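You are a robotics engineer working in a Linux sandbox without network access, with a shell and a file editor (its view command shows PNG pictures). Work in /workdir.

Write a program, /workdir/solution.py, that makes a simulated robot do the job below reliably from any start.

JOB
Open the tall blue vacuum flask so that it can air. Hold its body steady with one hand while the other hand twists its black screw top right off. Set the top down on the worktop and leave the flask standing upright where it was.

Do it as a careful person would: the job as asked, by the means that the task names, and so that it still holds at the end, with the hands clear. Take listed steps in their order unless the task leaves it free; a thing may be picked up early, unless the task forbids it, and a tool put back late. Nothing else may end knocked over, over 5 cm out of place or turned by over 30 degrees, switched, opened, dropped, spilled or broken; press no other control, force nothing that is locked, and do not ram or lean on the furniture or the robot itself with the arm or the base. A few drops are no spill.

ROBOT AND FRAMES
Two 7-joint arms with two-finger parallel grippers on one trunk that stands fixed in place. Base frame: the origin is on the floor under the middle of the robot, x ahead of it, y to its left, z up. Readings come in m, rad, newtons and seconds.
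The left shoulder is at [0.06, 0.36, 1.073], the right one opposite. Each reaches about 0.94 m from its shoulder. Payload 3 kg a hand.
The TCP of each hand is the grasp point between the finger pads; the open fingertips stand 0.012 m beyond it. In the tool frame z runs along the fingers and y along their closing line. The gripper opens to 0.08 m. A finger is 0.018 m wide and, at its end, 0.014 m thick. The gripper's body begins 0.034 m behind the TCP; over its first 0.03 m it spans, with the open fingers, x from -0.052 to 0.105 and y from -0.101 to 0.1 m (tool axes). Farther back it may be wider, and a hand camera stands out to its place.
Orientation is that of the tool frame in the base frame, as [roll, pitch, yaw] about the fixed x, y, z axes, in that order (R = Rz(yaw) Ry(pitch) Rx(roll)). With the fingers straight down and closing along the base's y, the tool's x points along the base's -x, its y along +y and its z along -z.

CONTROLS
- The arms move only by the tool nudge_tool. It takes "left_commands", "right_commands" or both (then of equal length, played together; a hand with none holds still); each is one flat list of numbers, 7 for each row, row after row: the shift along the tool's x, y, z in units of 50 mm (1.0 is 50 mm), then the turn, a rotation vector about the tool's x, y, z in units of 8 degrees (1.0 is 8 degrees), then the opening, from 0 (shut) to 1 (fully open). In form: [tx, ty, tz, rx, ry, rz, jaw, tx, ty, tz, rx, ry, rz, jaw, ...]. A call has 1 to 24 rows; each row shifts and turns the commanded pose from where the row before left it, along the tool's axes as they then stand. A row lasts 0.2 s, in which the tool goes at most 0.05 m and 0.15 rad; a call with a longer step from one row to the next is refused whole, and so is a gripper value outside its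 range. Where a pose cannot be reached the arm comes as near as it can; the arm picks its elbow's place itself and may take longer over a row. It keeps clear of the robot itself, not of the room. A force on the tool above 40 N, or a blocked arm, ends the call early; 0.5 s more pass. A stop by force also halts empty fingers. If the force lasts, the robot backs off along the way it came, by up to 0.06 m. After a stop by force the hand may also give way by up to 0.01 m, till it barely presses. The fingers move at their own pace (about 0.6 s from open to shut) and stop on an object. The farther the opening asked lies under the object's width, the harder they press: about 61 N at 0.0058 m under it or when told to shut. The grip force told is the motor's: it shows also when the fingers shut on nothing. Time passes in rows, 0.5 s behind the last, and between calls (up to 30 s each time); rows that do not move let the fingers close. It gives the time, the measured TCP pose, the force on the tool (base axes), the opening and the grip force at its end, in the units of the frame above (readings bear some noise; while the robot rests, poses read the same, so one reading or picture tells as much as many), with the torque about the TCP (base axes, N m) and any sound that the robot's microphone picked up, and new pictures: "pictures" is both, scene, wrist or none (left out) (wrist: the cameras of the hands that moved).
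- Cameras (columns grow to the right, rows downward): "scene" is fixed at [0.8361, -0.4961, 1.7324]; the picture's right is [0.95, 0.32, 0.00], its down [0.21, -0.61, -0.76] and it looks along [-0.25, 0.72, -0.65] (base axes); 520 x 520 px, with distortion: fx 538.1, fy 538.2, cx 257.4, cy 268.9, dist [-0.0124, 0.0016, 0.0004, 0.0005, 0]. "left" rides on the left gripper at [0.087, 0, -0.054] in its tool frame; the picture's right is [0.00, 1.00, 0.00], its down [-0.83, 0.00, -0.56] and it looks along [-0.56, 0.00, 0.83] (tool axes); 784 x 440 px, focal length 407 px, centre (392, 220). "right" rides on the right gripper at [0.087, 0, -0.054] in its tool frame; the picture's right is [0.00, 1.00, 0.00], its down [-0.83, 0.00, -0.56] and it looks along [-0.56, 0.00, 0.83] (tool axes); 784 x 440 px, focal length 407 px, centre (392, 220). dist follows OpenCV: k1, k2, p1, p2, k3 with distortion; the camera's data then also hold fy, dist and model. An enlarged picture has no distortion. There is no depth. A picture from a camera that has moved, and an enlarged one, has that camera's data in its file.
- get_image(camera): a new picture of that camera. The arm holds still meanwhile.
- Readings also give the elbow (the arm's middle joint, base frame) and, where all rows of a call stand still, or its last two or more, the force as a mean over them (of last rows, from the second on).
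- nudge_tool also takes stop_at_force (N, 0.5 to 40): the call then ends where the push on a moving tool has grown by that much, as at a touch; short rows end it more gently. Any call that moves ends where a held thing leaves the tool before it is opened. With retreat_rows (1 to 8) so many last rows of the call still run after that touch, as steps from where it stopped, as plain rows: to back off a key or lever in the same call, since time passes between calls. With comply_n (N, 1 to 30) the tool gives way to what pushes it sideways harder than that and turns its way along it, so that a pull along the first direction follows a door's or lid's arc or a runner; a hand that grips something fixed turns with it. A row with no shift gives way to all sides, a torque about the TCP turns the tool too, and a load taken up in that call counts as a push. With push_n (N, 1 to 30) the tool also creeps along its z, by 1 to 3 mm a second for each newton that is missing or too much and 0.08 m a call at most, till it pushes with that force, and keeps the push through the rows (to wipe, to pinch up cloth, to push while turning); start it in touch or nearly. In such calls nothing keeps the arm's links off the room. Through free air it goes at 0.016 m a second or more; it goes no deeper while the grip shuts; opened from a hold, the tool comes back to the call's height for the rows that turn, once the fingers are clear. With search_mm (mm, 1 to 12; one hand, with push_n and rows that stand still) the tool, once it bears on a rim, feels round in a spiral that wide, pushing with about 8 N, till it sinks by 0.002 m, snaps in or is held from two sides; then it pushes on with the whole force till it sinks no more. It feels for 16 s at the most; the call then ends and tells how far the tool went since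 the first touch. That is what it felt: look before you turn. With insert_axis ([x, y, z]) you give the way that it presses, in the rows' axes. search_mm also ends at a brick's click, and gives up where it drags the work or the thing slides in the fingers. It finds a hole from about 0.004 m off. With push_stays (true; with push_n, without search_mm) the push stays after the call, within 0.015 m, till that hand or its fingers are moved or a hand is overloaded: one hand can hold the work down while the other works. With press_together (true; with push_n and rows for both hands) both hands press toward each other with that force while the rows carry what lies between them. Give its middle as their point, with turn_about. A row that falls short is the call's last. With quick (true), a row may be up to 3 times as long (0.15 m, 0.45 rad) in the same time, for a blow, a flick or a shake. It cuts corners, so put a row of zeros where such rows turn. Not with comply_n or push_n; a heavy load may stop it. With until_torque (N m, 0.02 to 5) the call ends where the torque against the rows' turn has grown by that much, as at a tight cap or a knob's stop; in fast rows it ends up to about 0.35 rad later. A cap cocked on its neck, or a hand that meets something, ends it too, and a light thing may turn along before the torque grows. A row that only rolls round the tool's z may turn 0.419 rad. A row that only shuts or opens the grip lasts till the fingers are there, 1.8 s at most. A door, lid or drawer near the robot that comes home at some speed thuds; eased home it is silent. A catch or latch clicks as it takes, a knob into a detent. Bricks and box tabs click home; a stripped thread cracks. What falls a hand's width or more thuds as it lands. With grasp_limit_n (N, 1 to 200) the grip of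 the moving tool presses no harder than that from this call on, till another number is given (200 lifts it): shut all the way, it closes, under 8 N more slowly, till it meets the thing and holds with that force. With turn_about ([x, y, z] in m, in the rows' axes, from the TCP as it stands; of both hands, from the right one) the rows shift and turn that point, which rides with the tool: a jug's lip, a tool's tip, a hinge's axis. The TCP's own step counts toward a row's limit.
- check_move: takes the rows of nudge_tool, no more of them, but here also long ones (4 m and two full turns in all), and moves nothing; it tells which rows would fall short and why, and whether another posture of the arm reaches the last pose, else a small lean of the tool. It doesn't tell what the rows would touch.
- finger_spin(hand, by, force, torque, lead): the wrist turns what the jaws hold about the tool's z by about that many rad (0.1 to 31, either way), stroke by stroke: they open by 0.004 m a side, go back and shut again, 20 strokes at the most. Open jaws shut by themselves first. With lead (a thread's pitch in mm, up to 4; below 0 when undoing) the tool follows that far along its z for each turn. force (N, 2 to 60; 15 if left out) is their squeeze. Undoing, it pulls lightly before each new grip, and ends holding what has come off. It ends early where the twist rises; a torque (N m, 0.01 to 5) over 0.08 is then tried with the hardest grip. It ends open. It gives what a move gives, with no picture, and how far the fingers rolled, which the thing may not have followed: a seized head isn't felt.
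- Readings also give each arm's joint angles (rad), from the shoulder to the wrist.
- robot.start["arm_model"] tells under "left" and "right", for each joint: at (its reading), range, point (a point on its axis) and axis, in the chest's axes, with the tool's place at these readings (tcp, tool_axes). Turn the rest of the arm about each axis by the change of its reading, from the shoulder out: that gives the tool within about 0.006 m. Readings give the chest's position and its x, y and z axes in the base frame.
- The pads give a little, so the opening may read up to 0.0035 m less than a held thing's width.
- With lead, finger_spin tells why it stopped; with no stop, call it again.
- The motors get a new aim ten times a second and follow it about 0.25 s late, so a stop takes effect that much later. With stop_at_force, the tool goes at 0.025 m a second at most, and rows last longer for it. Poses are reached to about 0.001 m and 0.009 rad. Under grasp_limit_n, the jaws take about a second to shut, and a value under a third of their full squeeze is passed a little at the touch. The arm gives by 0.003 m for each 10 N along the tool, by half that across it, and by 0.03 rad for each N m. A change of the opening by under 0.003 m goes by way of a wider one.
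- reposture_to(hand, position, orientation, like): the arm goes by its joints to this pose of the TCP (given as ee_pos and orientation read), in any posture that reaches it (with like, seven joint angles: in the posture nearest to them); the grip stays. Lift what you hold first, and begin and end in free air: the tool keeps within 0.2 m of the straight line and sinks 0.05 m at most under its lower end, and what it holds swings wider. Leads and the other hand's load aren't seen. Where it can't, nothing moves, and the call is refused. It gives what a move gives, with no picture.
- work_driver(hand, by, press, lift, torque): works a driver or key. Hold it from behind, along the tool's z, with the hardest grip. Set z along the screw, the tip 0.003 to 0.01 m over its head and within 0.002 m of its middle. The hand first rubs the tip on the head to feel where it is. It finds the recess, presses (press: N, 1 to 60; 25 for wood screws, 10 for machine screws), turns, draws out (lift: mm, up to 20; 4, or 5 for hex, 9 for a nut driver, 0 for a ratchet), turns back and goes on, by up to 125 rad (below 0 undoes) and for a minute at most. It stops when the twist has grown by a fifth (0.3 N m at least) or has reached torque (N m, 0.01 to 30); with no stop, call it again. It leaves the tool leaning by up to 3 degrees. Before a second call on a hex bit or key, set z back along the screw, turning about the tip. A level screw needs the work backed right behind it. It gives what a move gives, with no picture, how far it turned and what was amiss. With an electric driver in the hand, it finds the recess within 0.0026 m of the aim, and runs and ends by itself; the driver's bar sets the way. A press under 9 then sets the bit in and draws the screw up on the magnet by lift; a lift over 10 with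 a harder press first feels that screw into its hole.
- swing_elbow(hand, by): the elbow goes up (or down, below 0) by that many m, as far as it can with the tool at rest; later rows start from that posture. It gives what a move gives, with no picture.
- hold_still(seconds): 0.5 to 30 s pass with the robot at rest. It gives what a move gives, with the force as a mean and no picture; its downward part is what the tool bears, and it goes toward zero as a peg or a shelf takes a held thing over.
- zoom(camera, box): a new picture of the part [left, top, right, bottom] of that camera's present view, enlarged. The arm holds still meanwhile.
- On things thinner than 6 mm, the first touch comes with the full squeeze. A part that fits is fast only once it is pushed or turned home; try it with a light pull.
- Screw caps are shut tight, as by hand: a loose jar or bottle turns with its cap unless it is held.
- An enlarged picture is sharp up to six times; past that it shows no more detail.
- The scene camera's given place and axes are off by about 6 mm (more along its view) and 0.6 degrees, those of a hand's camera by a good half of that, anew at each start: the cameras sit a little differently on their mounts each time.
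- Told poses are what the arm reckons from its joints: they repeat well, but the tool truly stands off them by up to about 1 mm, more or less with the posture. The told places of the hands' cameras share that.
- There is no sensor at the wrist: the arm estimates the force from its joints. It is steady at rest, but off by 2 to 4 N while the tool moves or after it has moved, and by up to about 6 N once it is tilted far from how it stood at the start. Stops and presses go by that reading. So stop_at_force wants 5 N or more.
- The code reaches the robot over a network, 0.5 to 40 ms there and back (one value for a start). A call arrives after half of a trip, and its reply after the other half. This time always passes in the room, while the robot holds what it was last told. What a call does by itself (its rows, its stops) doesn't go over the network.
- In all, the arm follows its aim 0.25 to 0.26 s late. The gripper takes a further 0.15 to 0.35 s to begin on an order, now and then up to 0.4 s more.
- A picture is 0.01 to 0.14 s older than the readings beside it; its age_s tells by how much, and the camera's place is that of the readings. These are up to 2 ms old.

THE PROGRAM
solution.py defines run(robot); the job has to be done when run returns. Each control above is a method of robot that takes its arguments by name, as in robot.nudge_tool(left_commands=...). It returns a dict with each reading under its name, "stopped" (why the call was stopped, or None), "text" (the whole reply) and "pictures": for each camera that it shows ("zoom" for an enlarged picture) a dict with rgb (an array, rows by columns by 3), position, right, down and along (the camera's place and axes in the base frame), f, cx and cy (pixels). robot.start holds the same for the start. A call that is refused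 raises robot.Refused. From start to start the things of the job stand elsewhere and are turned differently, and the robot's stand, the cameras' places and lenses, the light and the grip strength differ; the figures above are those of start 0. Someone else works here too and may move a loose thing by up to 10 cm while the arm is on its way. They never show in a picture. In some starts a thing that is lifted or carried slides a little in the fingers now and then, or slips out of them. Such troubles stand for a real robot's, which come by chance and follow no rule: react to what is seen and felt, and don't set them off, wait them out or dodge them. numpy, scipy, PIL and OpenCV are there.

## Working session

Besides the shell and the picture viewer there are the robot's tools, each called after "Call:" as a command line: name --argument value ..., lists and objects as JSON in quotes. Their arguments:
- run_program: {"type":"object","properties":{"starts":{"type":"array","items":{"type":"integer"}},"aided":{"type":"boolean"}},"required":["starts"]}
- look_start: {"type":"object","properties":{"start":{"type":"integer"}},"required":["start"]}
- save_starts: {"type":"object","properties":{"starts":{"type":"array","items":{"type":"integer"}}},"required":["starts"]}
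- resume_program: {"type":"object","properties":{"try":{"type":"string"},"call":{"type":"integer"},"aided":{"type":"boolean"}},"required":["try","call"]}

Start 0 reads:
clock: 0.0
left_ee_pos: [0.5847, 0.2316, 1.3251]
left_orientation: [3.141, 0.002, 3.142]
left_ft_force: [0.0, 0.0, 0.0]
left_torque: [0.0, 0.0, 0.0]
left_gripper_width: 0.0801
left_finger_force: 0.2
left_joint angles: [0.143, 0.012, 0.098, 1.395, -0.002, 1.733, 0.241]
left_elbow: [0.1441, 0.3399, 1.3879]
right_ee_pos: [0.4637, -0.1441, 1.3026]
right_orientation: [3.142, 0.002, 3.14]
right_ft_force: [0.0, 0.0, 0.0]
right_torque: [0.0, 0.0, 0.0]
right_gripper_width: 0.0801
right_finger_force: 0.0
right_joint angles: [0.318, -0.281, 0.141, 1.775, 0.038, 1.644, 0.457]
right_elbow: [0.0479, -0.352, 1.399]
chest position: [0.0001, -0.0001, 1.0728]
chest axes: [[1.0, 0.0, 0.0], [0.0, 1.0, 0.0], [0.0, 0.0, 1.0]]
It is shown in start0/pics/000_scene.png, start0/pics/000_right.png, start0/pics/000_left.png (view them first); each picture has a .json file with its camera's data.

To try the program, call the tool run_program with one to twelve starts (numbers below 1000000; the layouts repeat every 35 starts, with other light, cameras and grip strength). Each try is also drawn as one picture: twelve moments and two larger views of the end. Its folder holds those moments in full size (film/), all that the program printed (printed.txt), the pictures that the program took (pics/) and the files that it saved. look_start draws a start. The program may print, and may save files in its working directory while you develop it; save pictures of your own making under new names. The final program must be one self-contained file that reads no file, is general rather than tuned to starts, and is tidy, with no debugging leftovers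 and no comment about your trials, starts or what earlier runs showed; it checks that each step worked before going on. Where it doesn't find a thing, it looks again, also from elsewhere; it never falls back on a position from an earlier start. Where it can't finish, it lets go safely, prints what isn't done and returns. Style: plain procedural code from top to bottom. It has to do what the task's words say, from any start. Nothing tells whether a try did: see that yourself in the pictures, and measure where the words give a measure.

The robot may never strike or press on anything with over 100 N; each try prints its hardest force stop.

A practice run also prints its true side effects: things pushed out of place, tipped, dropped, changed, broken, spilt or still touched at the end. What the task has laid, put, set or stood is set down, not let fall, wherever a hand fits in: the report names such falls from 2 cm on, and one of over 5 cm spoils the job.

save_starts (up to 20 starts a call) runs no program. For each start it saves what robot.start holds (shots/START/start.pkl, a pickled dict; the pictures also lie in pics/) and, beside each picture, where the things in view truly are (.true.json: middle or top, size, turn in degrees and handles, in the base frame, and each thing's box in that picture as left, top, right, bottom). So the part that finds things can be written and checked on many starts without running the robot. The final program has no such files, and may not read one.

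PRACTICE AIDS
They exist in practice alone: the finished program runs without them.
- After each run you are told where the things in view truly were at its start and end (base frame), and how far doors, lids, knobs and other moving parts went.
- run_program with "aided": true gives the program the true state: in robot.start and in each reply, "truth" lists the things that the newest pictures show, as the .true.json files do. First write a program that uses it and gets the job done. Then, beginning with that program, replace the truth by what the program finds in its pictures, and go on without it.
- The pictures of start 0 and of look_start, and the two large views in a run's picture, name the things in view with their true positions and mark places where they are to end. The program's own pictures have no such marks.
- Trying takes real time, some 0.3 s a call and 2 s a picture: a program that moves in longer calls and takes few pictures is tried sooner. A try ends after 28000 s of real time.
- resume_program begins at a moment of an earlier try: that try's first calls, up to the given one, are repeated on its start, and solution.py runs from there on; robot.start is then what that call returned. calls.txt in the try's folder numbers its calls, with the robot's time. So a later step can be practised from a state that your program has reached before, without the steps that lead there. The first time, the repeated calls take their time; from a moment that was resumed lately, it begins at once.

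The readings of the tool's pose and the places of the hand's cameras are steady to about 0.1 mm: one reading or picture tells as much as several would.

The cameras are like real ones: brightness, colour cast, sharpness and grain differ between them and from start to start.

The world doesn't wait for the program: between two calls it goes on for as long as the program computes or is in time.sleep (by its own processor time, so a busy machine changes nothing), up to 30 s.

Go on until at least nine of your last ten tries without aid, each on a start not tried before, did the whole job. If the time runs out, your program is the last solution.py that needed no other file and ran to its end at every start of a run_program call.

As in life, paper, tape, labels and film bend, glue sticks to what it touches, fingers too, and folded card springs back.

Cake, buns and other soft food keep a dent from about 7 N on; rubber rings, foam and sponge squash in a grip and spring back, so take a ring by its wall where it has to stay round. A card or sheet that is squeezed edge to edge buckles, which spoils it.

```bash
cd /workdir; ls -laR . | head -50; cat start0/pics/*.json; nproc; python3 -V; pip list 2>/dev/null
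```

```text
.:
total 16
drwxr-xr-x  4 agent agent 4096 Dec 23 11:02 .
drwxr-xr-x 22 root  root  4096 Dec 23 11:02 ..
drwxr-xr-x  2 agent agent 4096 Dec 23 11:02 pics
drwxr-xr-x  3 agent agent 4096 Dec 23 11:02 start0

./pics:
total 8
drwxr-xr-x 2 agent agent 4096 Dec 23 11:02 .
drwxr-xr-x 4 agent agent 4096 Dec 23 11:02 ..

./start0:
total 12
drwxr-xr-x 3 agent agent 4096 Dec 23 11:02 .
drwxr-xr-x 4 agent agent 4096 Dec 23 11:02 ..
drwxr-xr-x 2 agent agent 4096 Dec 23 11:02 pics

./start0/pics:
total 1352
drwxr-xr-x 2 agent agent   4096 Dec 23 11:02 .
drwxr-xr-x 3 agent agent   4096 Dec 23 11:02 ..
-rw-r--r-- 1 agent agent    194 Jan  1  1970 000_left.json
-rw-r--r-- 1 agent agent 447407 Jan  1  1970 000_left.png
-rw-r--r-- 1 agent agent    197 Jan  1  1970 000_right.json
-rw-r--r-- 1 agent agent 507886 Jan  1  1970 000_right.png
-rw-r--r-- 1 agent agent    275 Jan  1  1970 000_scene.json
-rw-r--r-- 1 agent agent 405086 Jan  1  1970 000_scene.png
{"position": [0.498, 0.2319, 1.3791], "right": [0.0009, 1.0, -0.0011], "down": [0.826, -0.0001, 0.5637], "along": [0.5637, -0.0014, -0.826], "f": 407.2, "cx": 392.0, "cy": 220.0, "age_s": 0.041}{"position": [0.3779, -0.1432, 1.3564], "right": [0.0015, 1.0, -0.0014], "down": [0.8265, -0.0005, 0.5629], "along": [0.5629, -0.002, -0.8265], "f": 407.2, "cx": 392.0, "cy": 220.0, "age_s": 0.046}{"position": [0.8361, -0.4961, 1.7324], "right": [0.9467, 0.3221, 0.0], "down": [0.2088, -0.6137, -0.7614], "along": [-0.2452, 0.7208, -0.6483], "f": 538.1, "cx": 257.4, "cy": 268.9, "fy": 538.2, "dist": [-0.0124, 0.0016, 0.0004, 0.0005, 0], "model": "radial", "age_s": 0.09}2
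Python 3.13.15
```

View /workdir/start0/pics/000_scene.png

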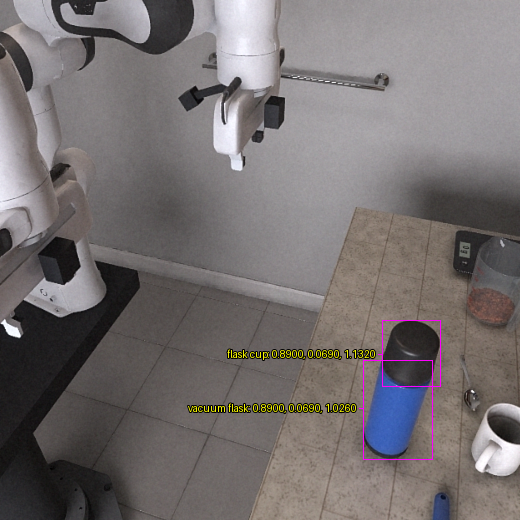

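View /workdir/start0/pics/000_right.png

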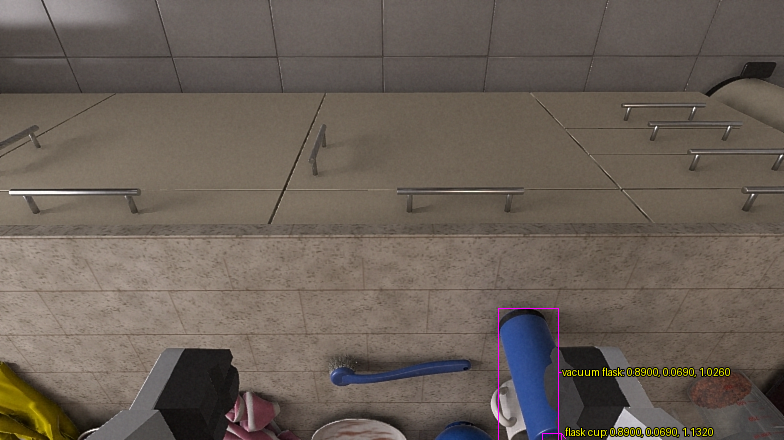

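View /workdir/start0/pics/000_left.png

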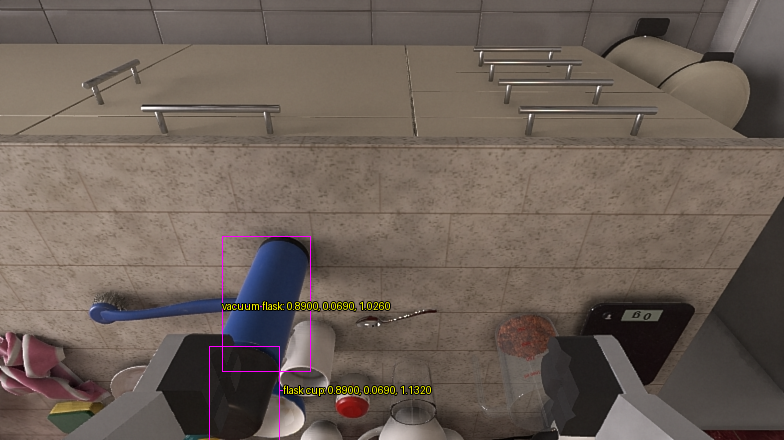

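Call:
save_starts --starts '[0,1,2,3,4,5,6,7,8,9,10,11,12,13,14,15,16,17,18,19]'

```text
shots/0: start.pkl, pics/000_scene.true.json, pics/000_right.true.json, pics/000_left.true.json
shots/1: start.pkl, pics/000_scene.true.json, pics/000_right.true.json, pics/000_left.true.json
shots/2: start.pkl, pics/000_scene.true.json, pics/000_right.true.json, pics/000_left.true.json
shots/3: start.pkl, pics/000_scene.true.json, pics/000_right.true.json, pics/000_left.true.json
shots/4: start.pkl, pics/000_scene.true.json, pics/000_right.true.json, pics/000_left.true.json
shots/5: start.pkl, pics/000_scene.true.json, pics/000_right.true.json, pics/000_left.true.json
shots/6: start.pkl, pics/000_scene.true.json, pics/000_right.true.json, pics/000_left.true.json
shots/7: start.pkl, pics/000_scene.true.json, pics/000_right.true.json, pics/000_left.true.json
shots/8: start.pkl, pics/000_scene.true.json, pics/000_right.true.json, pics/000_left.true.json
shots/9: start.pkl, pics/000_scene.true.json, pics/000_right.true.json, pics/000_left.true.json
shots/10: start.pkl, pics/000_scene.true.json, pics/000_right.true.json, pics/000_left.true.json
shots/11: start.pkl, pics/000_scene.true.json, pics/000_right.true.json, pics/000_left.true.json
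shots/12: start.pkl, pics/000_scene.true.json, pics/000_right.true.json, pics/000_left.true.json
shots/13: start.pkl, pics/000_scene.true.json, pics/000_right.true.json, pics/000_left.true.json
shots/14: start.pkl, pics/000_scene.true.json, pics/000_right.true.json, pics/000_left.true.json
shots/15: start.pkl, pics/000_scene.true.json, pics/000_right.true.json, pics/000_left.true.json
shots/16: start.pkl, pics/000_scene.true.json, pics/000_right.true.json, pics/000_left.true.json
shots/17: start.pkl, pics/000_scene.true.json, pics/000_right.true.json, pics/000_left.true.json
shots/18: start.pkl, pics/000_scene.true.json, pics/000_right.true.json, pics/000_left.true.json
shots/19: start.pkl, pics/000_scene.true.json, pics/000_right.true.json, pics/000_left.true.json
```

```bash
cd /workdir; ls shots/0/pics; cat shots/0/pics/*.true.json; python3 -c "
import pickle,pprint
s=pickle.load(open('shots/0/start.pkl','rb'))
for k,v in s.items():
    if k=='pictures':
        for c,p in v.items(): print(c,{a:(b if a!='rgb' else b.shape) for a,b in p.items()})
    else: print(k,repr(v))
"
```

```text
000_left.json
000_left.png
000_left.true.json
000_right.json
000_right.png
000_right.true.json
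000_scene.json
000_scene.png
000_scene.true.json
{"time_s": 0.0, "things": [{"name": "vacuum flask", "centre": [0.89, 0.069, 1.026], "size": [0.076, 0.076, 0.253], "yaw": 121.0, "tilt": 0, "foot_top_z": [0.9, 1.153], "box": [222, 236, 310, 371]}, {"name": "flask cup", "centre": [0.89, 0.069, 1.132], "size": [0.074, 0.072, 0.066], "yaw": 121.0, "tilt": 0, "foot_top_z": [1.099, 1.165], "box": [209, 346, 279, 440]}]}{"time_s": 0.0, "things": [{"name": "vacuum flask", "centre": [0.89, 0.069, 1.026], "size": [0.076, 0.076, 0.253], "yaw": 121.0, "tilt": 0, "foot_top_z": [0.9, 1.153], "box": [498, 308, 558, 440]}, {"name": "flask cup", "centre": [0.89, 0.069, 1.132], "size": [0.074, 0.072, 0.066], "yaw": 121.0, "tilt": 0, "foot_top_z": [1.099, 1.165], "box": [542, 433, 561, 440]}]}{"time_s": 0.0, "things": [{"name": "vacuum flask", "centre": [0.89, 0.069, 1.026], "size": [0.076, 0.076, 0.253], "yaw": 121.0, "tilt": 0, "foot_top_z": [0.9, 1.153], "box": [363, 360, 432, 459]}, {"name": "flask cup", "centre": [0.89, 0.069, 1.132], "size": [0.074, 0.072, 0.066], "yaw": 121.0, "tilt": 0, "foot_top_z": [1.099, 1.165], "box": [382, 320, 440, 386]}]}stopped None
text 'clock: 0.0\nleft_ee_pos: [0.5847, 0.2316, 1.3251]\nleft_orientation: [3.141, 0.002, 3.142]\nleft_ft_force: [0.0, 0.0, 0.0]\nleft_torque: [0.0, 0.0, 0.0]\nleft_gripper_width: 0.0801\nleft_finger_force: 0.2\nleft_joint angles: [0.143, 0.012, 0.098, 1.395, -0.002, 1.733, 0.241]\nleft_elbow: [0.1441, 0.3399, 1.3879]\nright_ee_pos: [0.4637, -0.1441, 1.3026]\nright_orientation: [3.142, 0.002, 3.14]\nright_ft_force: [0.0, 0.0, 0.0]\nright_torque: [0.0, 0.0, 0.0]\nright_gripper_width: 0.0801\nright_finger_force: 0.0\nright_joint angles: [0.318, -0.281, 0.141, 1.775, 0.038, 1.644, 0.457]\nright_elbow: [0.0479, -0.352, 1.399]\nchest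 position: [0.0001, -0.0001, 1.0728]\nchest axes: [[1.0, 0.0, 0.0], [0.0, 1.0, 0.0], [0.0, 0.0, 1.0]]'
clock 0.0
left_ee_pos [0.5847, 0.2316, 1.3251]
left_orientation [3.141, 0.002, 3.142]
left_ft_force [0.0, 0.0, 0.0]
left_torque [0.0, 0.0, 0.0]
left_gripper_width 0.0801
left_finger_force 0.2
left_joint angles [0.143, 0.012, 0.098, 1.395, -0.002, 1.733, 0.241]
left_elbow [0.1441, 0.3399, 1.3879]
right_ee_pos [0.4637, -0.1441, 1.3026]
right_orientation [3.142, 0.002, 3.14]
right_ft_force [0.0, 0.0, 0.0]
right_torque [0.0, 0.0, 0.0]
right_gripper_width 0.0801
right_finger_force 0.0
right_joint angles [0.318, -0.281, 0.141, 1.775, 0.038, 1.644, 0.457]
right_elbow [0.0479, -0.352, 1.399]
chest position [0.0001, -0.0001, 1.0728]
chest axes [[1.0, 0.0, 0.0], [0.0, 1.0, 0.0], [0.0, 0.0, 1.0]]
scene {'position': array([ 0.8361, -0.4961,  1.7324]), 'right': array([0.9467, 0.3221, 0.    ]), 'down': array([ 0.2088, -0.6137, -0.7614]), 'along': array([-0.2452,  0.7208, -0.6483]), 'f': 538.1, 'cx': 257.4, 'cy': 268.9, 'fy': 538.2, 'dist': array([-0.0124,  0.0016,  0.0004,  0.0005,  0.    ]), 'model': 'radial', 'age_s': 0.09, 'rgb': (520, 520, 3)}
right {'position': array([ 0.3779, -0.1432,  1.3564]), 'right': array([ 0.0015,  1.    , -0.0014]), 'down': array([ 8.265e-01, -5.000e-04,  5.629e-01]), 'along': array([ 0.5629, -0.002 , -0.8265]), 'f': 407.2, 'cx': 392.0, 'cy': 220.0, 'age_s': 0.046, 'rgb': (440, 784, 3)}
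left {'position': array([0.498 , 0.2319, 1.3791]), 'right': array([ 9.0e-04,  1.0e+00, -1.1e-03]), 'down': array([ 8.260e-01, -1.000e-04,  5.637e-01]), 'along': array([ 0.5637, -0.0014, -0.826 ]), 'f': 407.2, 'cx': 392.0, 'cy': 220.0, 'age_s': 0.041, 'rgb': (440, 784, 3)}
arm_model {'left': {'at': [0.14347, 0.01274, 0.09756, 1.39417, -0.00105, 1.73311, 0.24016], 'range': [[-2.86234, 2.86234], [-1.72788, 1.72788], [-2.86234, 2.86234], [0.10472, 3.03687], [-2.86234, 2.86234], [-0.57596, 3.12414], [-3.64774, 2.07694]], 'point': [[0.06, 0.36, 0.0], [0.06, 0.36, 0.0], [0.064, 0.3594, 0.316], [0.1441, 0.3397, 0.3149], [0.499, 0.2527, 0.459], [0.499, 0.2527, 0.459], [0.5846, 0.2317, 0.3521]], 'axis': [[0.0, 0.0, -1.0], [0.1429, 0.9897, 0.0], [-0.0127, 0.0018, -0.9999], [0.2386, 0.9711, -0.0012], [-0.9581, 0.2352, -0.1632], [0.2384, 0.9712, -0.0002], [-0.0015, 0.0005, 1.0]], 'slides': [False, False, False, False, False, False, False], 'tcp': [0.5848, 0.2316, 0.2521], 'tool_axes': [[-1.0, 0.0005, -0.0015], [0.0005, 1.0, -0.0005], [0.0015, -0.0005, -1.0]]}, 'right': {'at': [0.31765, -0.28065, 0.14155, 1.77552, 0.0384, 1.6434, 0.45797], 'range': [[-2.86234, 2.86234], [-1.72788, 1.72788], [-2.86234, 2.86234], [0.10472, 3.03687], [-2.86234, 2.86234], [-0.57596, 3.12414], [-3.64774, 2.07694]], 'point': [[0.06, -0.36, 0.0], [0.06, -0.36, 0.0], [-0.0232, -0.3873, 0.3036], [0.0477, -0.3518, 0.3263], [0.3846, -0.1826, 0.4366], [0.3846, -0.1826, 0.4366], [0.4637, -0.1439, 0.3296]], 'axis': [[0.0, 0.0, 1.0], [-0.3124, 0.95, 0.0], [-0.2632, -0.0865, 0.9609], [-0.4381, 0.8981, -0.0391], [0.8951, 0.4398, 0.0732], [-0.4409, 0.8975, -0.0009], [0.001, -0.0005, -1.0]], 'slides': [False, False, False, False, False, False, False], 'tcp': [0.4638, -0.1439, 0.2296], 'tool_axes': [[-1.0, 0.0014, -0.001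], [0.0014, 1.0, -0.0005], [0.001, -0.0005, -1.0]]}}
```

```bash
cd /workdir; mkdir -p dev; cat > dev/mont.py <<'E'
import pickle,json,numpy as np,cv2
from PIL import Image
S={i:pickle.load(open(f'shots/{i}/start.pkl','rb')) for i in range(20)}
for i,s in S.items():
    T={}
    for c in ('scene','left','right'):
        t=json.load(open(f'shots/{i}/pics/000_{c}.true.json'))
        T[c]=t
    print(i,s['chest position'],s['left_ee_pos'],s['right_ee_pos'],np.round(s['pictures']['scene']['position'],2),np.round(s['pictures']['scene']['along'],2))
for k in range(2):
    ims=[cv2.putText(cv2.resize(S[i]['pictures']['scene']['rgb'],(400,400)),str(i),(5,30),0,1,(255,255,0),2) for i in range(10*k,10*k+10)]
    Image.fromarray(np.vstack([np.hstack(ims[:5]),np.hstack(ims[5:])])).save(f'dev/m{k}.png')
E
python3 dev/mont.py
```

```text
0 [0.0001, -0.0001, 1.0728] [0.5847, 0.2316, 1.3251] [0.4637, -0.1441, 1.3026] [ 0.84 -0.5   1.73] [-0.25  0.72 -0.65]
1 [-0.0001, 0.0, 1.0729] [0.4165, 0.3269, 1.3115] [0.4778, -0.0811, 1.3198] [0.79 0.58 1.77] [-0.34 -0.6  -0.73]
2 [-0.0, 0.0002, 1.073] [0.5114, 0.227, 1.3665] [0.5134, -0.2136, 1.323] [ 0.8  -0.47  1.78] [-0.29  0.63 -0.72]
3 [-0.0, -0.0001, 1.0729] [0.4388, 0.2061, 1.3689] [0.5028, -0.206, 1.3075] [ 0.81 -0.51  1.72] [-0.35  0.71 -0.61]
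4 [0.0, -0.0002, 1.073] [0.5033, 0.2011, 1.3341] [0.5736, -0.2266, 1.3338] [0.87 0.4  1.71] [-0.49 -0.55 -0.68]
5 [-0.0001, -0.0, 1.0729] [0.4587, 0.1575, 1.3454] [0.5463, -0.3252, 1.2866] [0.67 0.47 1.75] [-0.13 -0.71 -0.69]
6 [0.0001, 0.0002, 1.0728] [0.4624, 0.266, 1.2985] [0.5197, -0.105, 1.3064] [0.77 0.46 1.78] [-0.32 -0.55 -0.77]
7 [0.0001, 0.0001, 1.0731] [0.5439, 0.3097, 1.3082] [0.5537, -0.1597, 1.3033] [0.86 0.56 1.75] [-0.32 -0.67 -0.67]
8 [0.0001, -0.0001, 1.073] [0.4723, 0.2209, 1.3236] [0.4702, -0.1206, 1.2879] [0.8  0.62 1.68] [-0.21 -0.76 -0.62]
9 [-0.0, 0.0003, 1.0733] [0.4701, 0.2438, 1.3911] [0.5003, -0.1871, 1.3457] [ 0.75 -0.68  1.59] [-0.11  0.89 -0.44]
10 [-0.0001, 0.0001, 1.073] [0.4748, 0.1001, 1.3455] [0.547, -0.4067, 1.2965] [ 1.2  -0.87  1.82] [-0.6   0.6  -0.53]
11 [0.0, 0.0, 1.073] [0.4073, 0.0523, 1.3548] [0.434, -0.3547, 1.3596] [0.63 0.34 1.78] [-0.16 -0.71 -0.68]
12 [0.0002, 0.0001, 1.0731] [0.4607, 0.1548, 1.3383] [0.4306, -0.2236, 1.339] [ 0.7  -0.64  1.59] [-0.22  0.82 -0.52]
13 [-0.0001, 0.0001, 1.073] [0.4812, 0.0618, 1.2839] [0.439, -0.2949, 1.3225] [ 0.65 -0.76  1.56] [-0.06  0.86 -0.51]
14 [-0.0002, -0.0001, 1.0729] [0.4345, 0.2161, 1.363] [0.4586, -0.1578, 1.2871] [ 0.97 -0.43  1.76] [-0.46  0.61 -0.65]
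15 [0.0001, 0.0, 1.073] [0.4689, 0.1222, 1.3587] [0.4407, -0.2022, 1.3771] [ 0.83 -0.6   1.62] [-0.39  0.75 -0.53]
16 [0.0, -0.0001, 1.073] [0.4792, 0.0772, 1.295] [0.4167, -0.3037, 1.375] [0.91 0.51 1.58] [-0.38 -0.82 -0.42]
17 [0.0001, 0.0, 1.073] [0.5283, 0.2486, 1.3081] [0.4929, -0.2917, 1.2902] [0.89 0.51 1.72] [-0.39 -0.68 -0.62]
18 [0.0, 0.0001, 1.0731] [0.46, 0.3922, 1.3227] [0.4782, -0.0817, 1.3492] [ 0.69 -0.43  1.7 ] [-0.13  0.79 -0.6 ]
19 [-0.0002, -0.0, 1.0727] [0.553, 0.3997, 1.3527] [0.473, -0.1077, 1.3551] [ 0.97 -0.55  1.97] [-0.43  0.62 -0.66]
```

View /workdir/dev/m0.png

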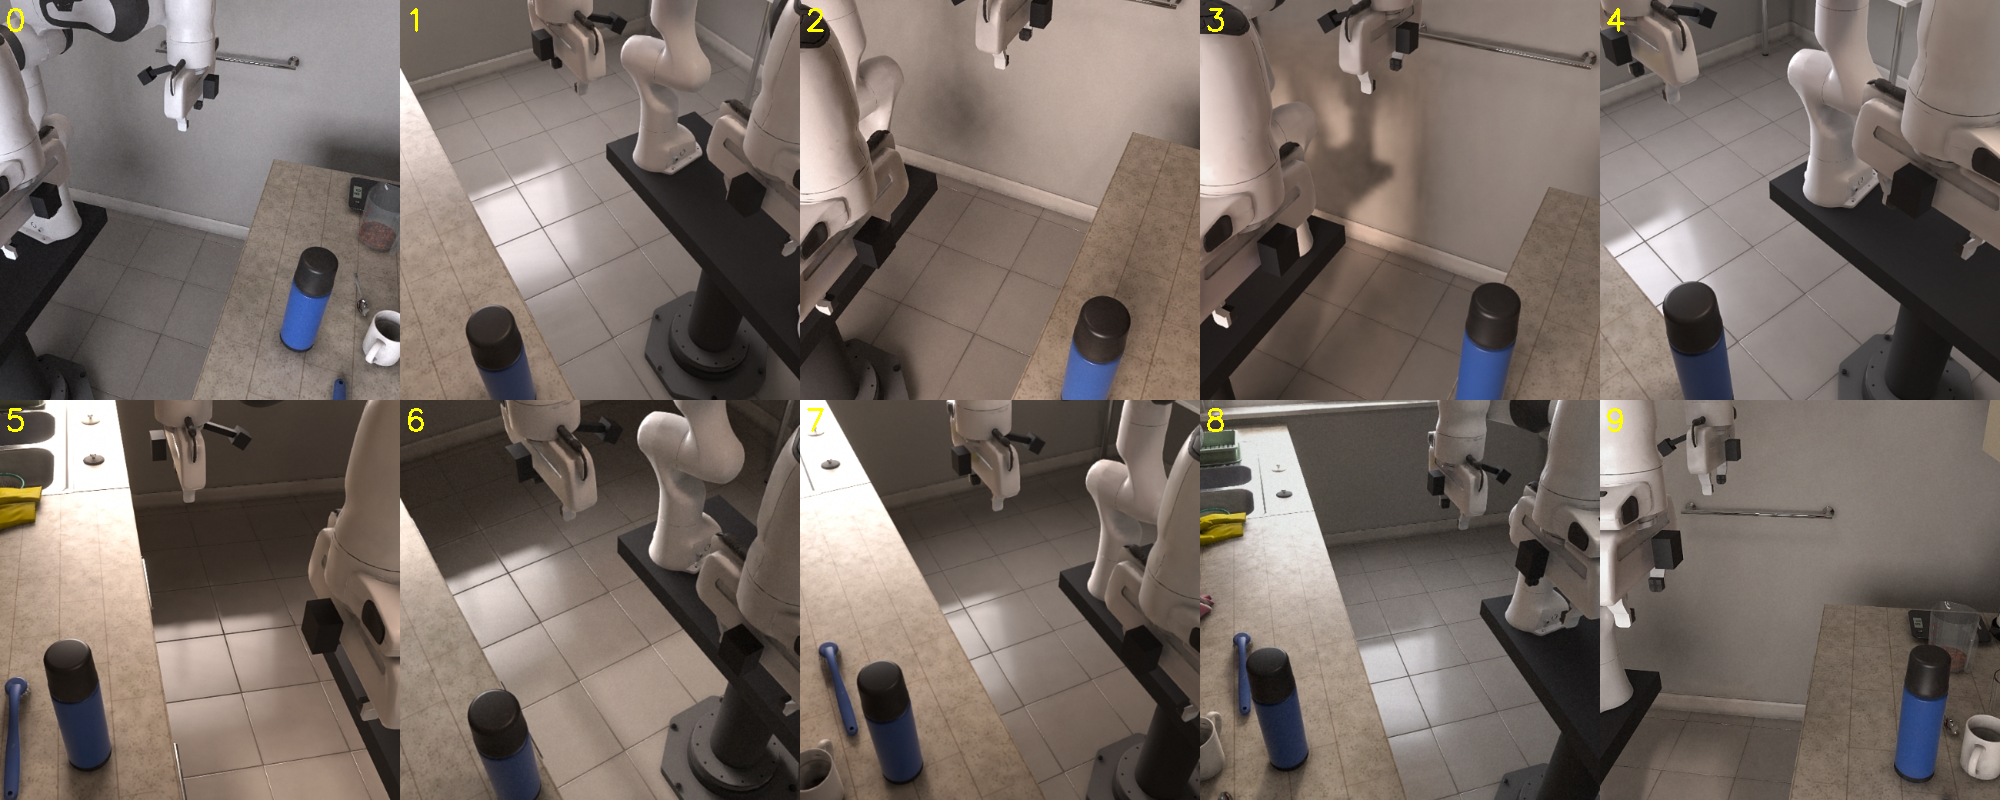

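View /workdir/dev/m1.png

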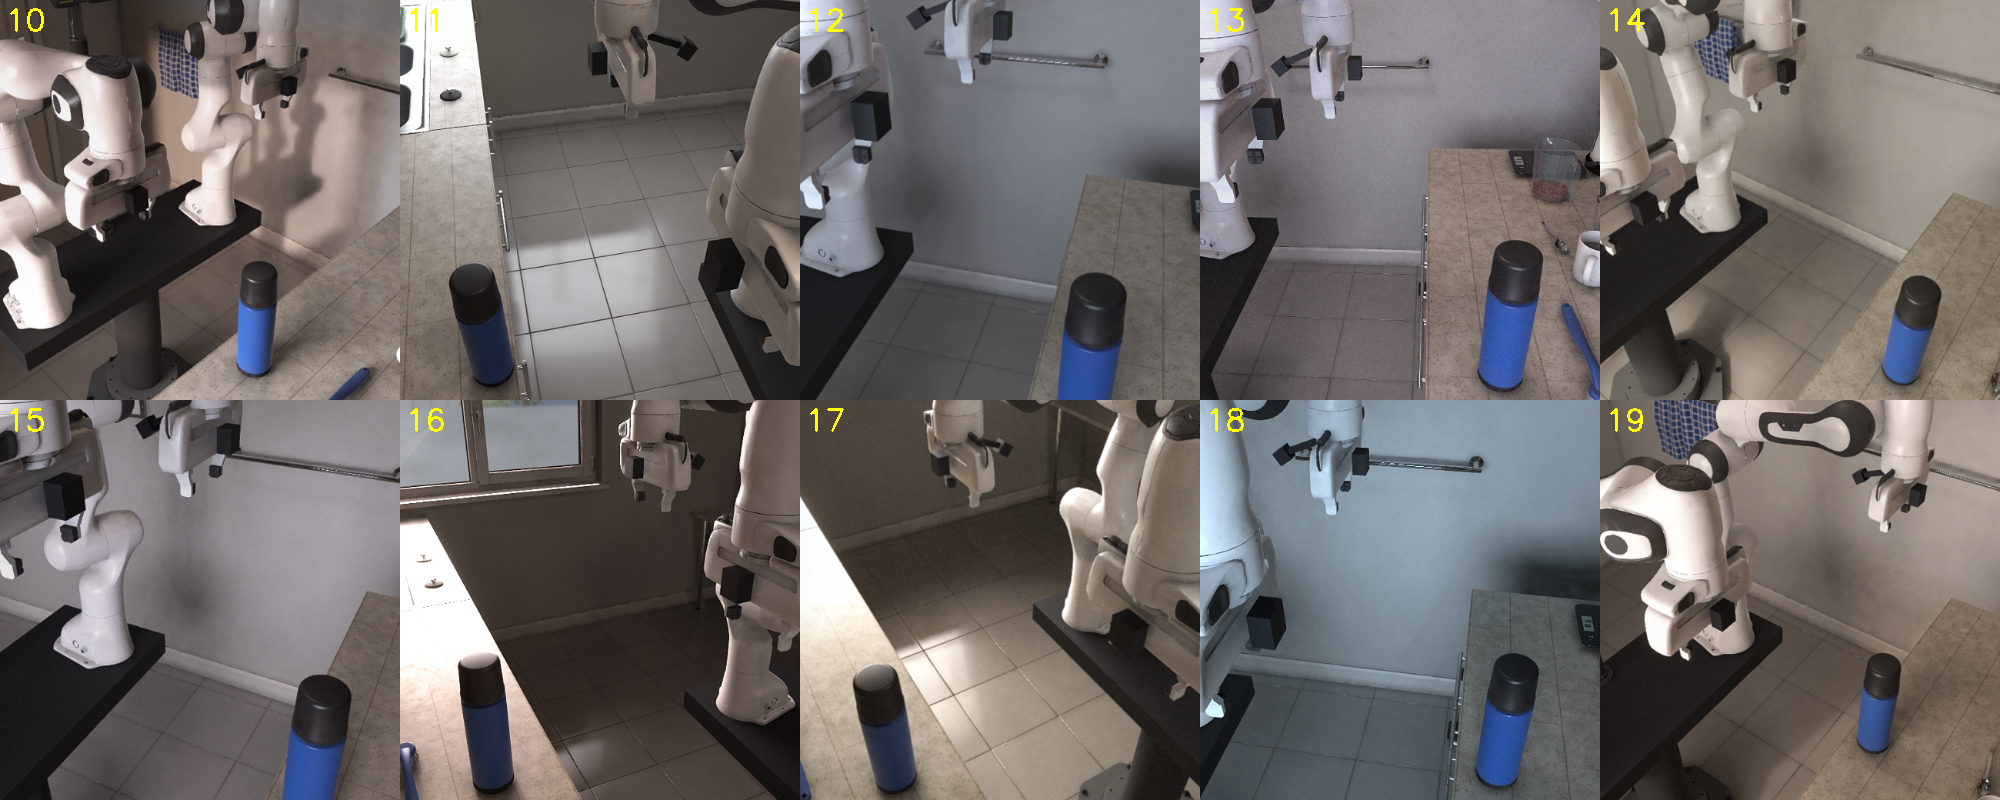

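```bash
cd /workdir; cat > dev/tr.py <<'E'
import json,sys,glob
for i in range(35):
    try:
        T={}
        for c in ('left','right','scene'):
            for t in json.load(open(f'shots/{i}/pics/000_{c}.true.json'))['things']: T[t['name']]=t
    except FileNotFoundError: continue
    print(i,*[(n[:7],t['centre'],t['size'],t['foot_top_z']) for n,t in T.items()])
E
python3 dev/tr.py
```

```text
0 ('vacuum ', [0.89, 0.069, 1.026], [0.076, 0.076, 0.253], [0.9, 1.153]) ('flask c', [0.89, 0.069, 1.132], [0.074, 0.072, 0.066], [1.099, 1.165])
1 ('vacuum ', [0.756, 0.207, 1.026], [0.076, 0.076, 0.253], [0.9, 1.153]) ('flask c', [0.756, 0.207, 1.132], [0.074, 0.072, 0.066], [1.099, 1.165])
2 ('vacuum ', [0.772, -0.048, 1.026], [0.076, 0.076, 0.253], [0.9, 1.153]) ('flask c', [0.772, -0.048, 1.132], [0.074, 0.072, 0.066], [1.099, 1.165])
3 ('vacuum ', [0.711, 0.025, 1.026], [0.076, 0.076, 0.253], [0.9, 1.153]) ('flask c', [0.711, 0.025, 1.132], [0.074, 0.072, 0.066], [1.099, 1.165])
4 ('vacuum ', [0.691, 0.005, 1.026], [0.076, 0.076, 0.253], [0.9, 1.153]) ('flask c', [0.691, 0.005, 1.132], [0.074, 0.072, 0.066], [1.099, 1.165])
5 ('vacuum ', [0.758, -0.076, 1.026], [0.076, 0.076, 0.253], [0.9, 1.153]) ('flask c', [0.758, -0.076, 1.132], [0.074, 0.072, 0.066], [1.099, 1.165])
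6 ('vacuum ', [0.716, 0.088, 1.026], [0.076, 0.076, 0.253], [0.9, 1.153]) ('flask c', [0.716, 0.088, 1.132], [0.074, 0.072, 0.066], [1.099, 1.165])
7 ('vacuum ', [0.822, 0.048, 1.026], [0.076, 0.076, 0.253], [0.9, 1.153]) ('flask c', [0.822, 0.048, 1.132], [0.074, 0.072, 0.066], [1.099, 1.165])
8 ('vacuum ', [0.859, 0.069, 1.026], [0.076, 0.076, 0.253], [0.9, 1.153])
9 ('vacuum ', [0.89, 0.021, 1.026], [0.076, 0.076, 0.253], [0.9, 1.153])
10 ('vacuum ', [0.703, -0.211, 1.026], [0.076, 0.076, 0.253], [0.9, 1.153]) ('flask c', [0.703, -0.211, 1.132], [0.074, 0.072, 0.066], [1.099, 1.165])
11 ('vacuum ', [0.703, -0.204, 1.026], [0.076, 0.076, 0.253], [0.9, 1.153]) ('flask c', [0.703, -0.204, 1.132], [0.074, 0.072, 0.066], [1.099, 1.165])
12 ('vacuum ', [0.695, -0.124, 1.026], [0.076, 0.076, 0.253], [0.9, 1.153]) ('flask c', [0.695, -0.124, 1.132], [0.074, 0.072, 0.066], [1.099, 1.165])
13 ('vacuum ', [0.787, -0.227, 1.026], [0.076, 0.076, 0.253], [0.9, 1.153]) ('flask c', [0.787, -0.227, 1.132], [0.074, 0.072, 0.066], [1.099, 1.165])
14 ('vacuum ', [0.851, 0.106, 1.026], [0.076, 0.076, 0.253], [0.9, 1.153])
15 ('vacuum ', [0.729, -0.038, 1.026], [0.076, 0.076, 0.253], [0.9, 1.153]) ('flask c', [0.729, -0.038, 1.132], [0.074, 0.072, 0.066], [1.099, 1.165])
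16 ('vacuum ', [0.794, -0.208, 1.026], [0.076, 0.076, 0.253], [0.9, 1.153])
17 ('vacuum ', [0.783, -0.027, 1.026], [0.076, 0.076, 0.253], [0.9, 1.153]) ('flask c', [0.783, -0.027, 1.132], [0.074, 0.072, 0.066], [1.099, 1.165])
18 ('vacuum ', [0.785, 0.178, 1.026], [0.076, 0.076, 0.253], [0.9, 1.153]) ('flask c', [0.785, 0.178, 1.132], [0.074, 0.072, 0.066], [1.099, 1.165])
19 ('vacuum ', [0.671, 0.169, 1.026], [0.076, 0.076, 0.253], [0.9, 1.153]) ('flask c', [0.671, 0.169, 1.132], [0.074, 0.072, 0.066], [1.099, 1.165])
```

Call:
save_starts --starts '[20,21,22,23,24,25,26,27,28,29,30,31,32,33,34]'

```text
shots/20: start.pkl, pics/000_scene.true.json, pics/000_right.true.json, pics/000_left.true.json
shots/21: start.pkl, pics/000_scene.true.json, pics/000_right.true.json, pics/000_left.true.json
shots/22: start.pkl, pics/000_scene.true.json, pics/000_right.true.json, pics/000_left.true.json
shots/23: start.pkl, pics/000_scene.true.json, pics/000_right.true.json, pics/000_left.true.json
shots/24: start.pkl, pics/000_scene.true.json, pics/000_right.true.json, pics/000_left.true.json
shots/25: start.pkl, pics/000_scene.true.json, pics/000_right.true.json, pics/000_left.true.json
shots/26: start.pkl, pics/000_scene.true.json, pics/000_right.true.json, pics/000_left.true.json
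shots/27: start.pkl, pics/000_scene.true.json, pics/000_right.true.json, pics/000_left.true.json
shots/28: start.pkl, pics/000_scene.true.json, pics/000_right.true.json, pics/000_left.true.json
shots/29: start.pkl, pics/000_scene.true.json, pics/000_right.true.json, pics/000_left.true.json
shots/30: start.pkl, pics/000_scene.true.json, pics/000_right.true.json, pics/000_left.true.json
shots/31: start.pkl, pics/000_scene.true.json, pics/000_right.true.json, pics/000_left.true.json
shots/32: start.pkl, pics/000_scene.true.json, pics/000_right.true.json, pics/000_left.true.json
shots/33: start.pkl, pics/000_scene.true.json, pics/000_right.true.json, pics/000_left.true.json
shots/34: start.pkl, pics/000_scene.true.json, pics/000_right.true.json, pics/000_left.true.json
```

```bash
cd /workdir; cat > dev/tr.py <<'E'
import json,sys,glob,numpy as np,pickle,cv2
from PIL import Image
for i in range(35):
    T={}
    for c in ('left','right','scene'):
        for t in json.load(open(f'shots/{i}/pics/000_{c}.true.json'))['things']: T[t['name']]=t
    c=np.array(T['vacuum flask']['centre'])
    print(i,c,T['vacuum flask']['size'],T['vacuum flask']['foot_top_z'],'L %.3f R %.3f'%(np.hypot(c[0]-.06,c[1]-.36),np.hypot(c[0]-.06,c[1]+.36)),list(T))
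S={i:pickle.load(open(f'shots/{i}/start.pkl','rb')) for i in range(35)}
ims=[cv2.putText(cv2.resize(S[i]['pictures']['scene']['rgb'],(330,330)),str(i),(5,30),0,1,(255,255,0),2) for i in range(20,35)]
Image.fromarray(np.vstack([np.hstack(ims[k:k+5]) for k in (0,5,10)])).save(f'dev/m0.png')
E
python3 dev/tr.py; python3 -c "import cv2,scipy,numpy;print(cv2.__version__,scipy.__version__,numpy.__version__)"; python3 -c "import matplotlib"
```

```text
0 [0.89  0.069 1.026] [0.076, 0.076, 0.253] [0.9, 1.153] L 0.880 R 0.934 ['vacuum flask', 'flask cup']
1 [0.756 0.207 1.026] [0.076, 0.076, 0.253] [0.9, 1.153] L 0.713 R 0.898 ['vacuum flask', 'flask cup']
2 [ 0.772 -0.048  1.026] [0.076, 0.076, 0.253] [0.9, 1.153] L 0.821 R 0.777 ['vacuum flask', 'flask cup']
3 [0.711 0.025 1.026] [0.076, 0.076, 0.253] [0.9, 1.153] L 0.732 R 0.756 ['vacuum flask', 'flask cup']
4 [0.691 0.005 1.026] [0.076, 0.076, 0.253] [0.9, 1.153] L 0.724 R 0.729 ['vacuum flask', 'flask cup']
5 [ 0.758 -0.076  1.026] [0.076, 0.076, 0.253] [0.9, 1.153] L 0.823 R 0.754 ['vacuum flask', 'flask cup']
6 [0.716 0.088 1.026] [0.076, 0.076, 0.253] [0.9, 1.153] L 0.710 R 0.794 ['vacuum flask', 'flask cup']
7 [0.822 0.048 1.026] [0.076, 0.076, 0.253] [0.9, 1.153] L 0.823 R 0.864 ['vacuum flask', 'flask cup']
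8 [0.859 0.069 1.026] [0.076, 0.076, 0.253] [0.9, 1.153] L 0.850 R 0.907 ['vacuum flask']
9 [0.89  0.021 1.026] [0.076, 0.076, 0.253] [0.9, 1.153] L 0.897 R 0.913 ['vacuum flask']
10 [ 0.703 -0.211  1.026] [0.076, 0.076, 0.253] [0.9, 1.153] L 0.860 R 0.660 ['vacuum flask', 'flask cup']
11 [ 0.703 -0.204  1.026] [0.076, 0.076, 0.253] [0.9, 1.153] L 0.855 R 0.662 ['vacuum flask', 'flask cup']
12 [ 0.695 -0.124  1.026] [0.076, 0.076, 0.253] [0.9, 1.153] L 0.798 R 0.677 ['vacuum flask', 'flask cup']
13 [ 0.787 -0.227  1.026] [0.076, 0.076, 0.253] [0.9, 1.153] L 0.934 R 0.739 ['vacuum flask', 'flask cup']
14 [0.851 0.106 1.026] [0.076, 0.076, 0.253] [0.9, 1.153] L 0.831 R 0.918 ['vacuum flask']
15 [ 0.729 -0.038  1.026] [0.076, 0.076, 0.253] [0.9, 1.153] L 0.778 R 0.742 ['vacuum flask', 'flask cup']
16 [ 0.794 -0.208  1.026] [0.076, 0.076, 0.253] [0.9, 1.153] L 0.928 R 0.750 ['vacuum flask']
17 [ 0.783 -0.027  1.026] [0.076, 0.076, 0.253] [0.9, 1.153] L 0.820 R 0.796 ['vacuum flask', 'flask cup']
18 [0.785 0.178 1.026] [0.076, 0.076, 0.253] [0.9, 1.153] L 0.747 R 0.903 ['vacuum flask', 'flask cup']
19 [0.671 0.169 1.026] [0.076, 0.076, 0.253] [0.9, 1.153] L 0.640 R 0.808 ['vacuum flask', 'flask cup']
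20 [ 0.786 -0.073  1.026] [0.076, 0.076, 0.253] [0.9, 1.153] L 0.845 R 0.781 ['vacuum flask', 'flask cup']
21 [0.783 0.088 1.026] [0.076, 0.076, 0.253] [0.9, 1.153] L 0.772 R 0.851 ['vacuum flask', 'flask cup']
22 [ 0.836 -0.045  1.026] [0.076, 0.076, 0.253] [0.9, 1.153] L 0.875 R 0.837 ['vacuum flask', 'flask cup']
23 [ 0.788 -0.118  1.026] [0.076, 0.076, 0.253] [0.9, 1.153] L 0.871 R 0.767 ['vacuum flask', 'flask cup']
24 [ 0.691 -0.142  1.026] [0.076, 0.076, 0.253] [0.9, 1.153] L 0.806 R 0.668 ['vacuum flask', 'flask cup']
25 [0.828 0.051 1.026] [0.076, 0.076, 0.253] [0.9, 1.153] L 0.828 R 0.871 ['vacuum flask', 'flask cup']
26 [0.76  0.165 1.026] [0.076, 0.076, 0.253] [0.9, 1.153] L 0.727 R 0.875 ['vacuum flask', 'flask cup']
27 [0.86  0.043 1.026] [0.076, 0.076, 0.253] [0.9, 1.153] L 0.861 R 0.896 ['vacuum flask', 'flask cup']
28 [0.824 0.13  1.026] [0.076, 0.076, 0.253] [0.9, 1.153] L 0.798 R 0.908 ['vacuum flask', 'flask cup']
29 [ 0.682 -0.103  1.026] [0.076, 0.076, 0.253] [0.9, 1.153] L 0.775 R 0.673 ['vacuum flask', 'flask cup']
30 [ 0.806 -0.028  1.026] [0.076, 0.076, 0.253] [0.9, 1.153] L 0.841 R 0.817 ['vacuum flask', 'flask cup']
31 [ 0.757 -0.039  1.026] [0.076, 0.076, 0.253] [0.9, 1.153] L 0.803 R 0.767 ['vacuum flask', 'flask cup']
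32 [ 0.786 -0.042  1.026] [0.076, 0.076, 0.253] [0.9, 1.153] L 0.830 R 0.793 ['vacuum flask', 'flask cup']
33 [0.757 0.057 1.026] [0.076, 0.076, 0.253] [0.9, 1.153] L 0.760 R 0.812 ['vacuum flask', 'flask cup']
34 [0.843 0.015 1.026] [0.076, 0.076, 0.253] [0.9, 1.153] L 0.856 R 0.868 ['vacuum flask']
4.12.0 1.16.1 2.3.5Traceback (most recent call last):
  File "<string>", line 1, in <module>
    import matplotlib
ModuleNotFoundError: No module named 'matplotlib'
```

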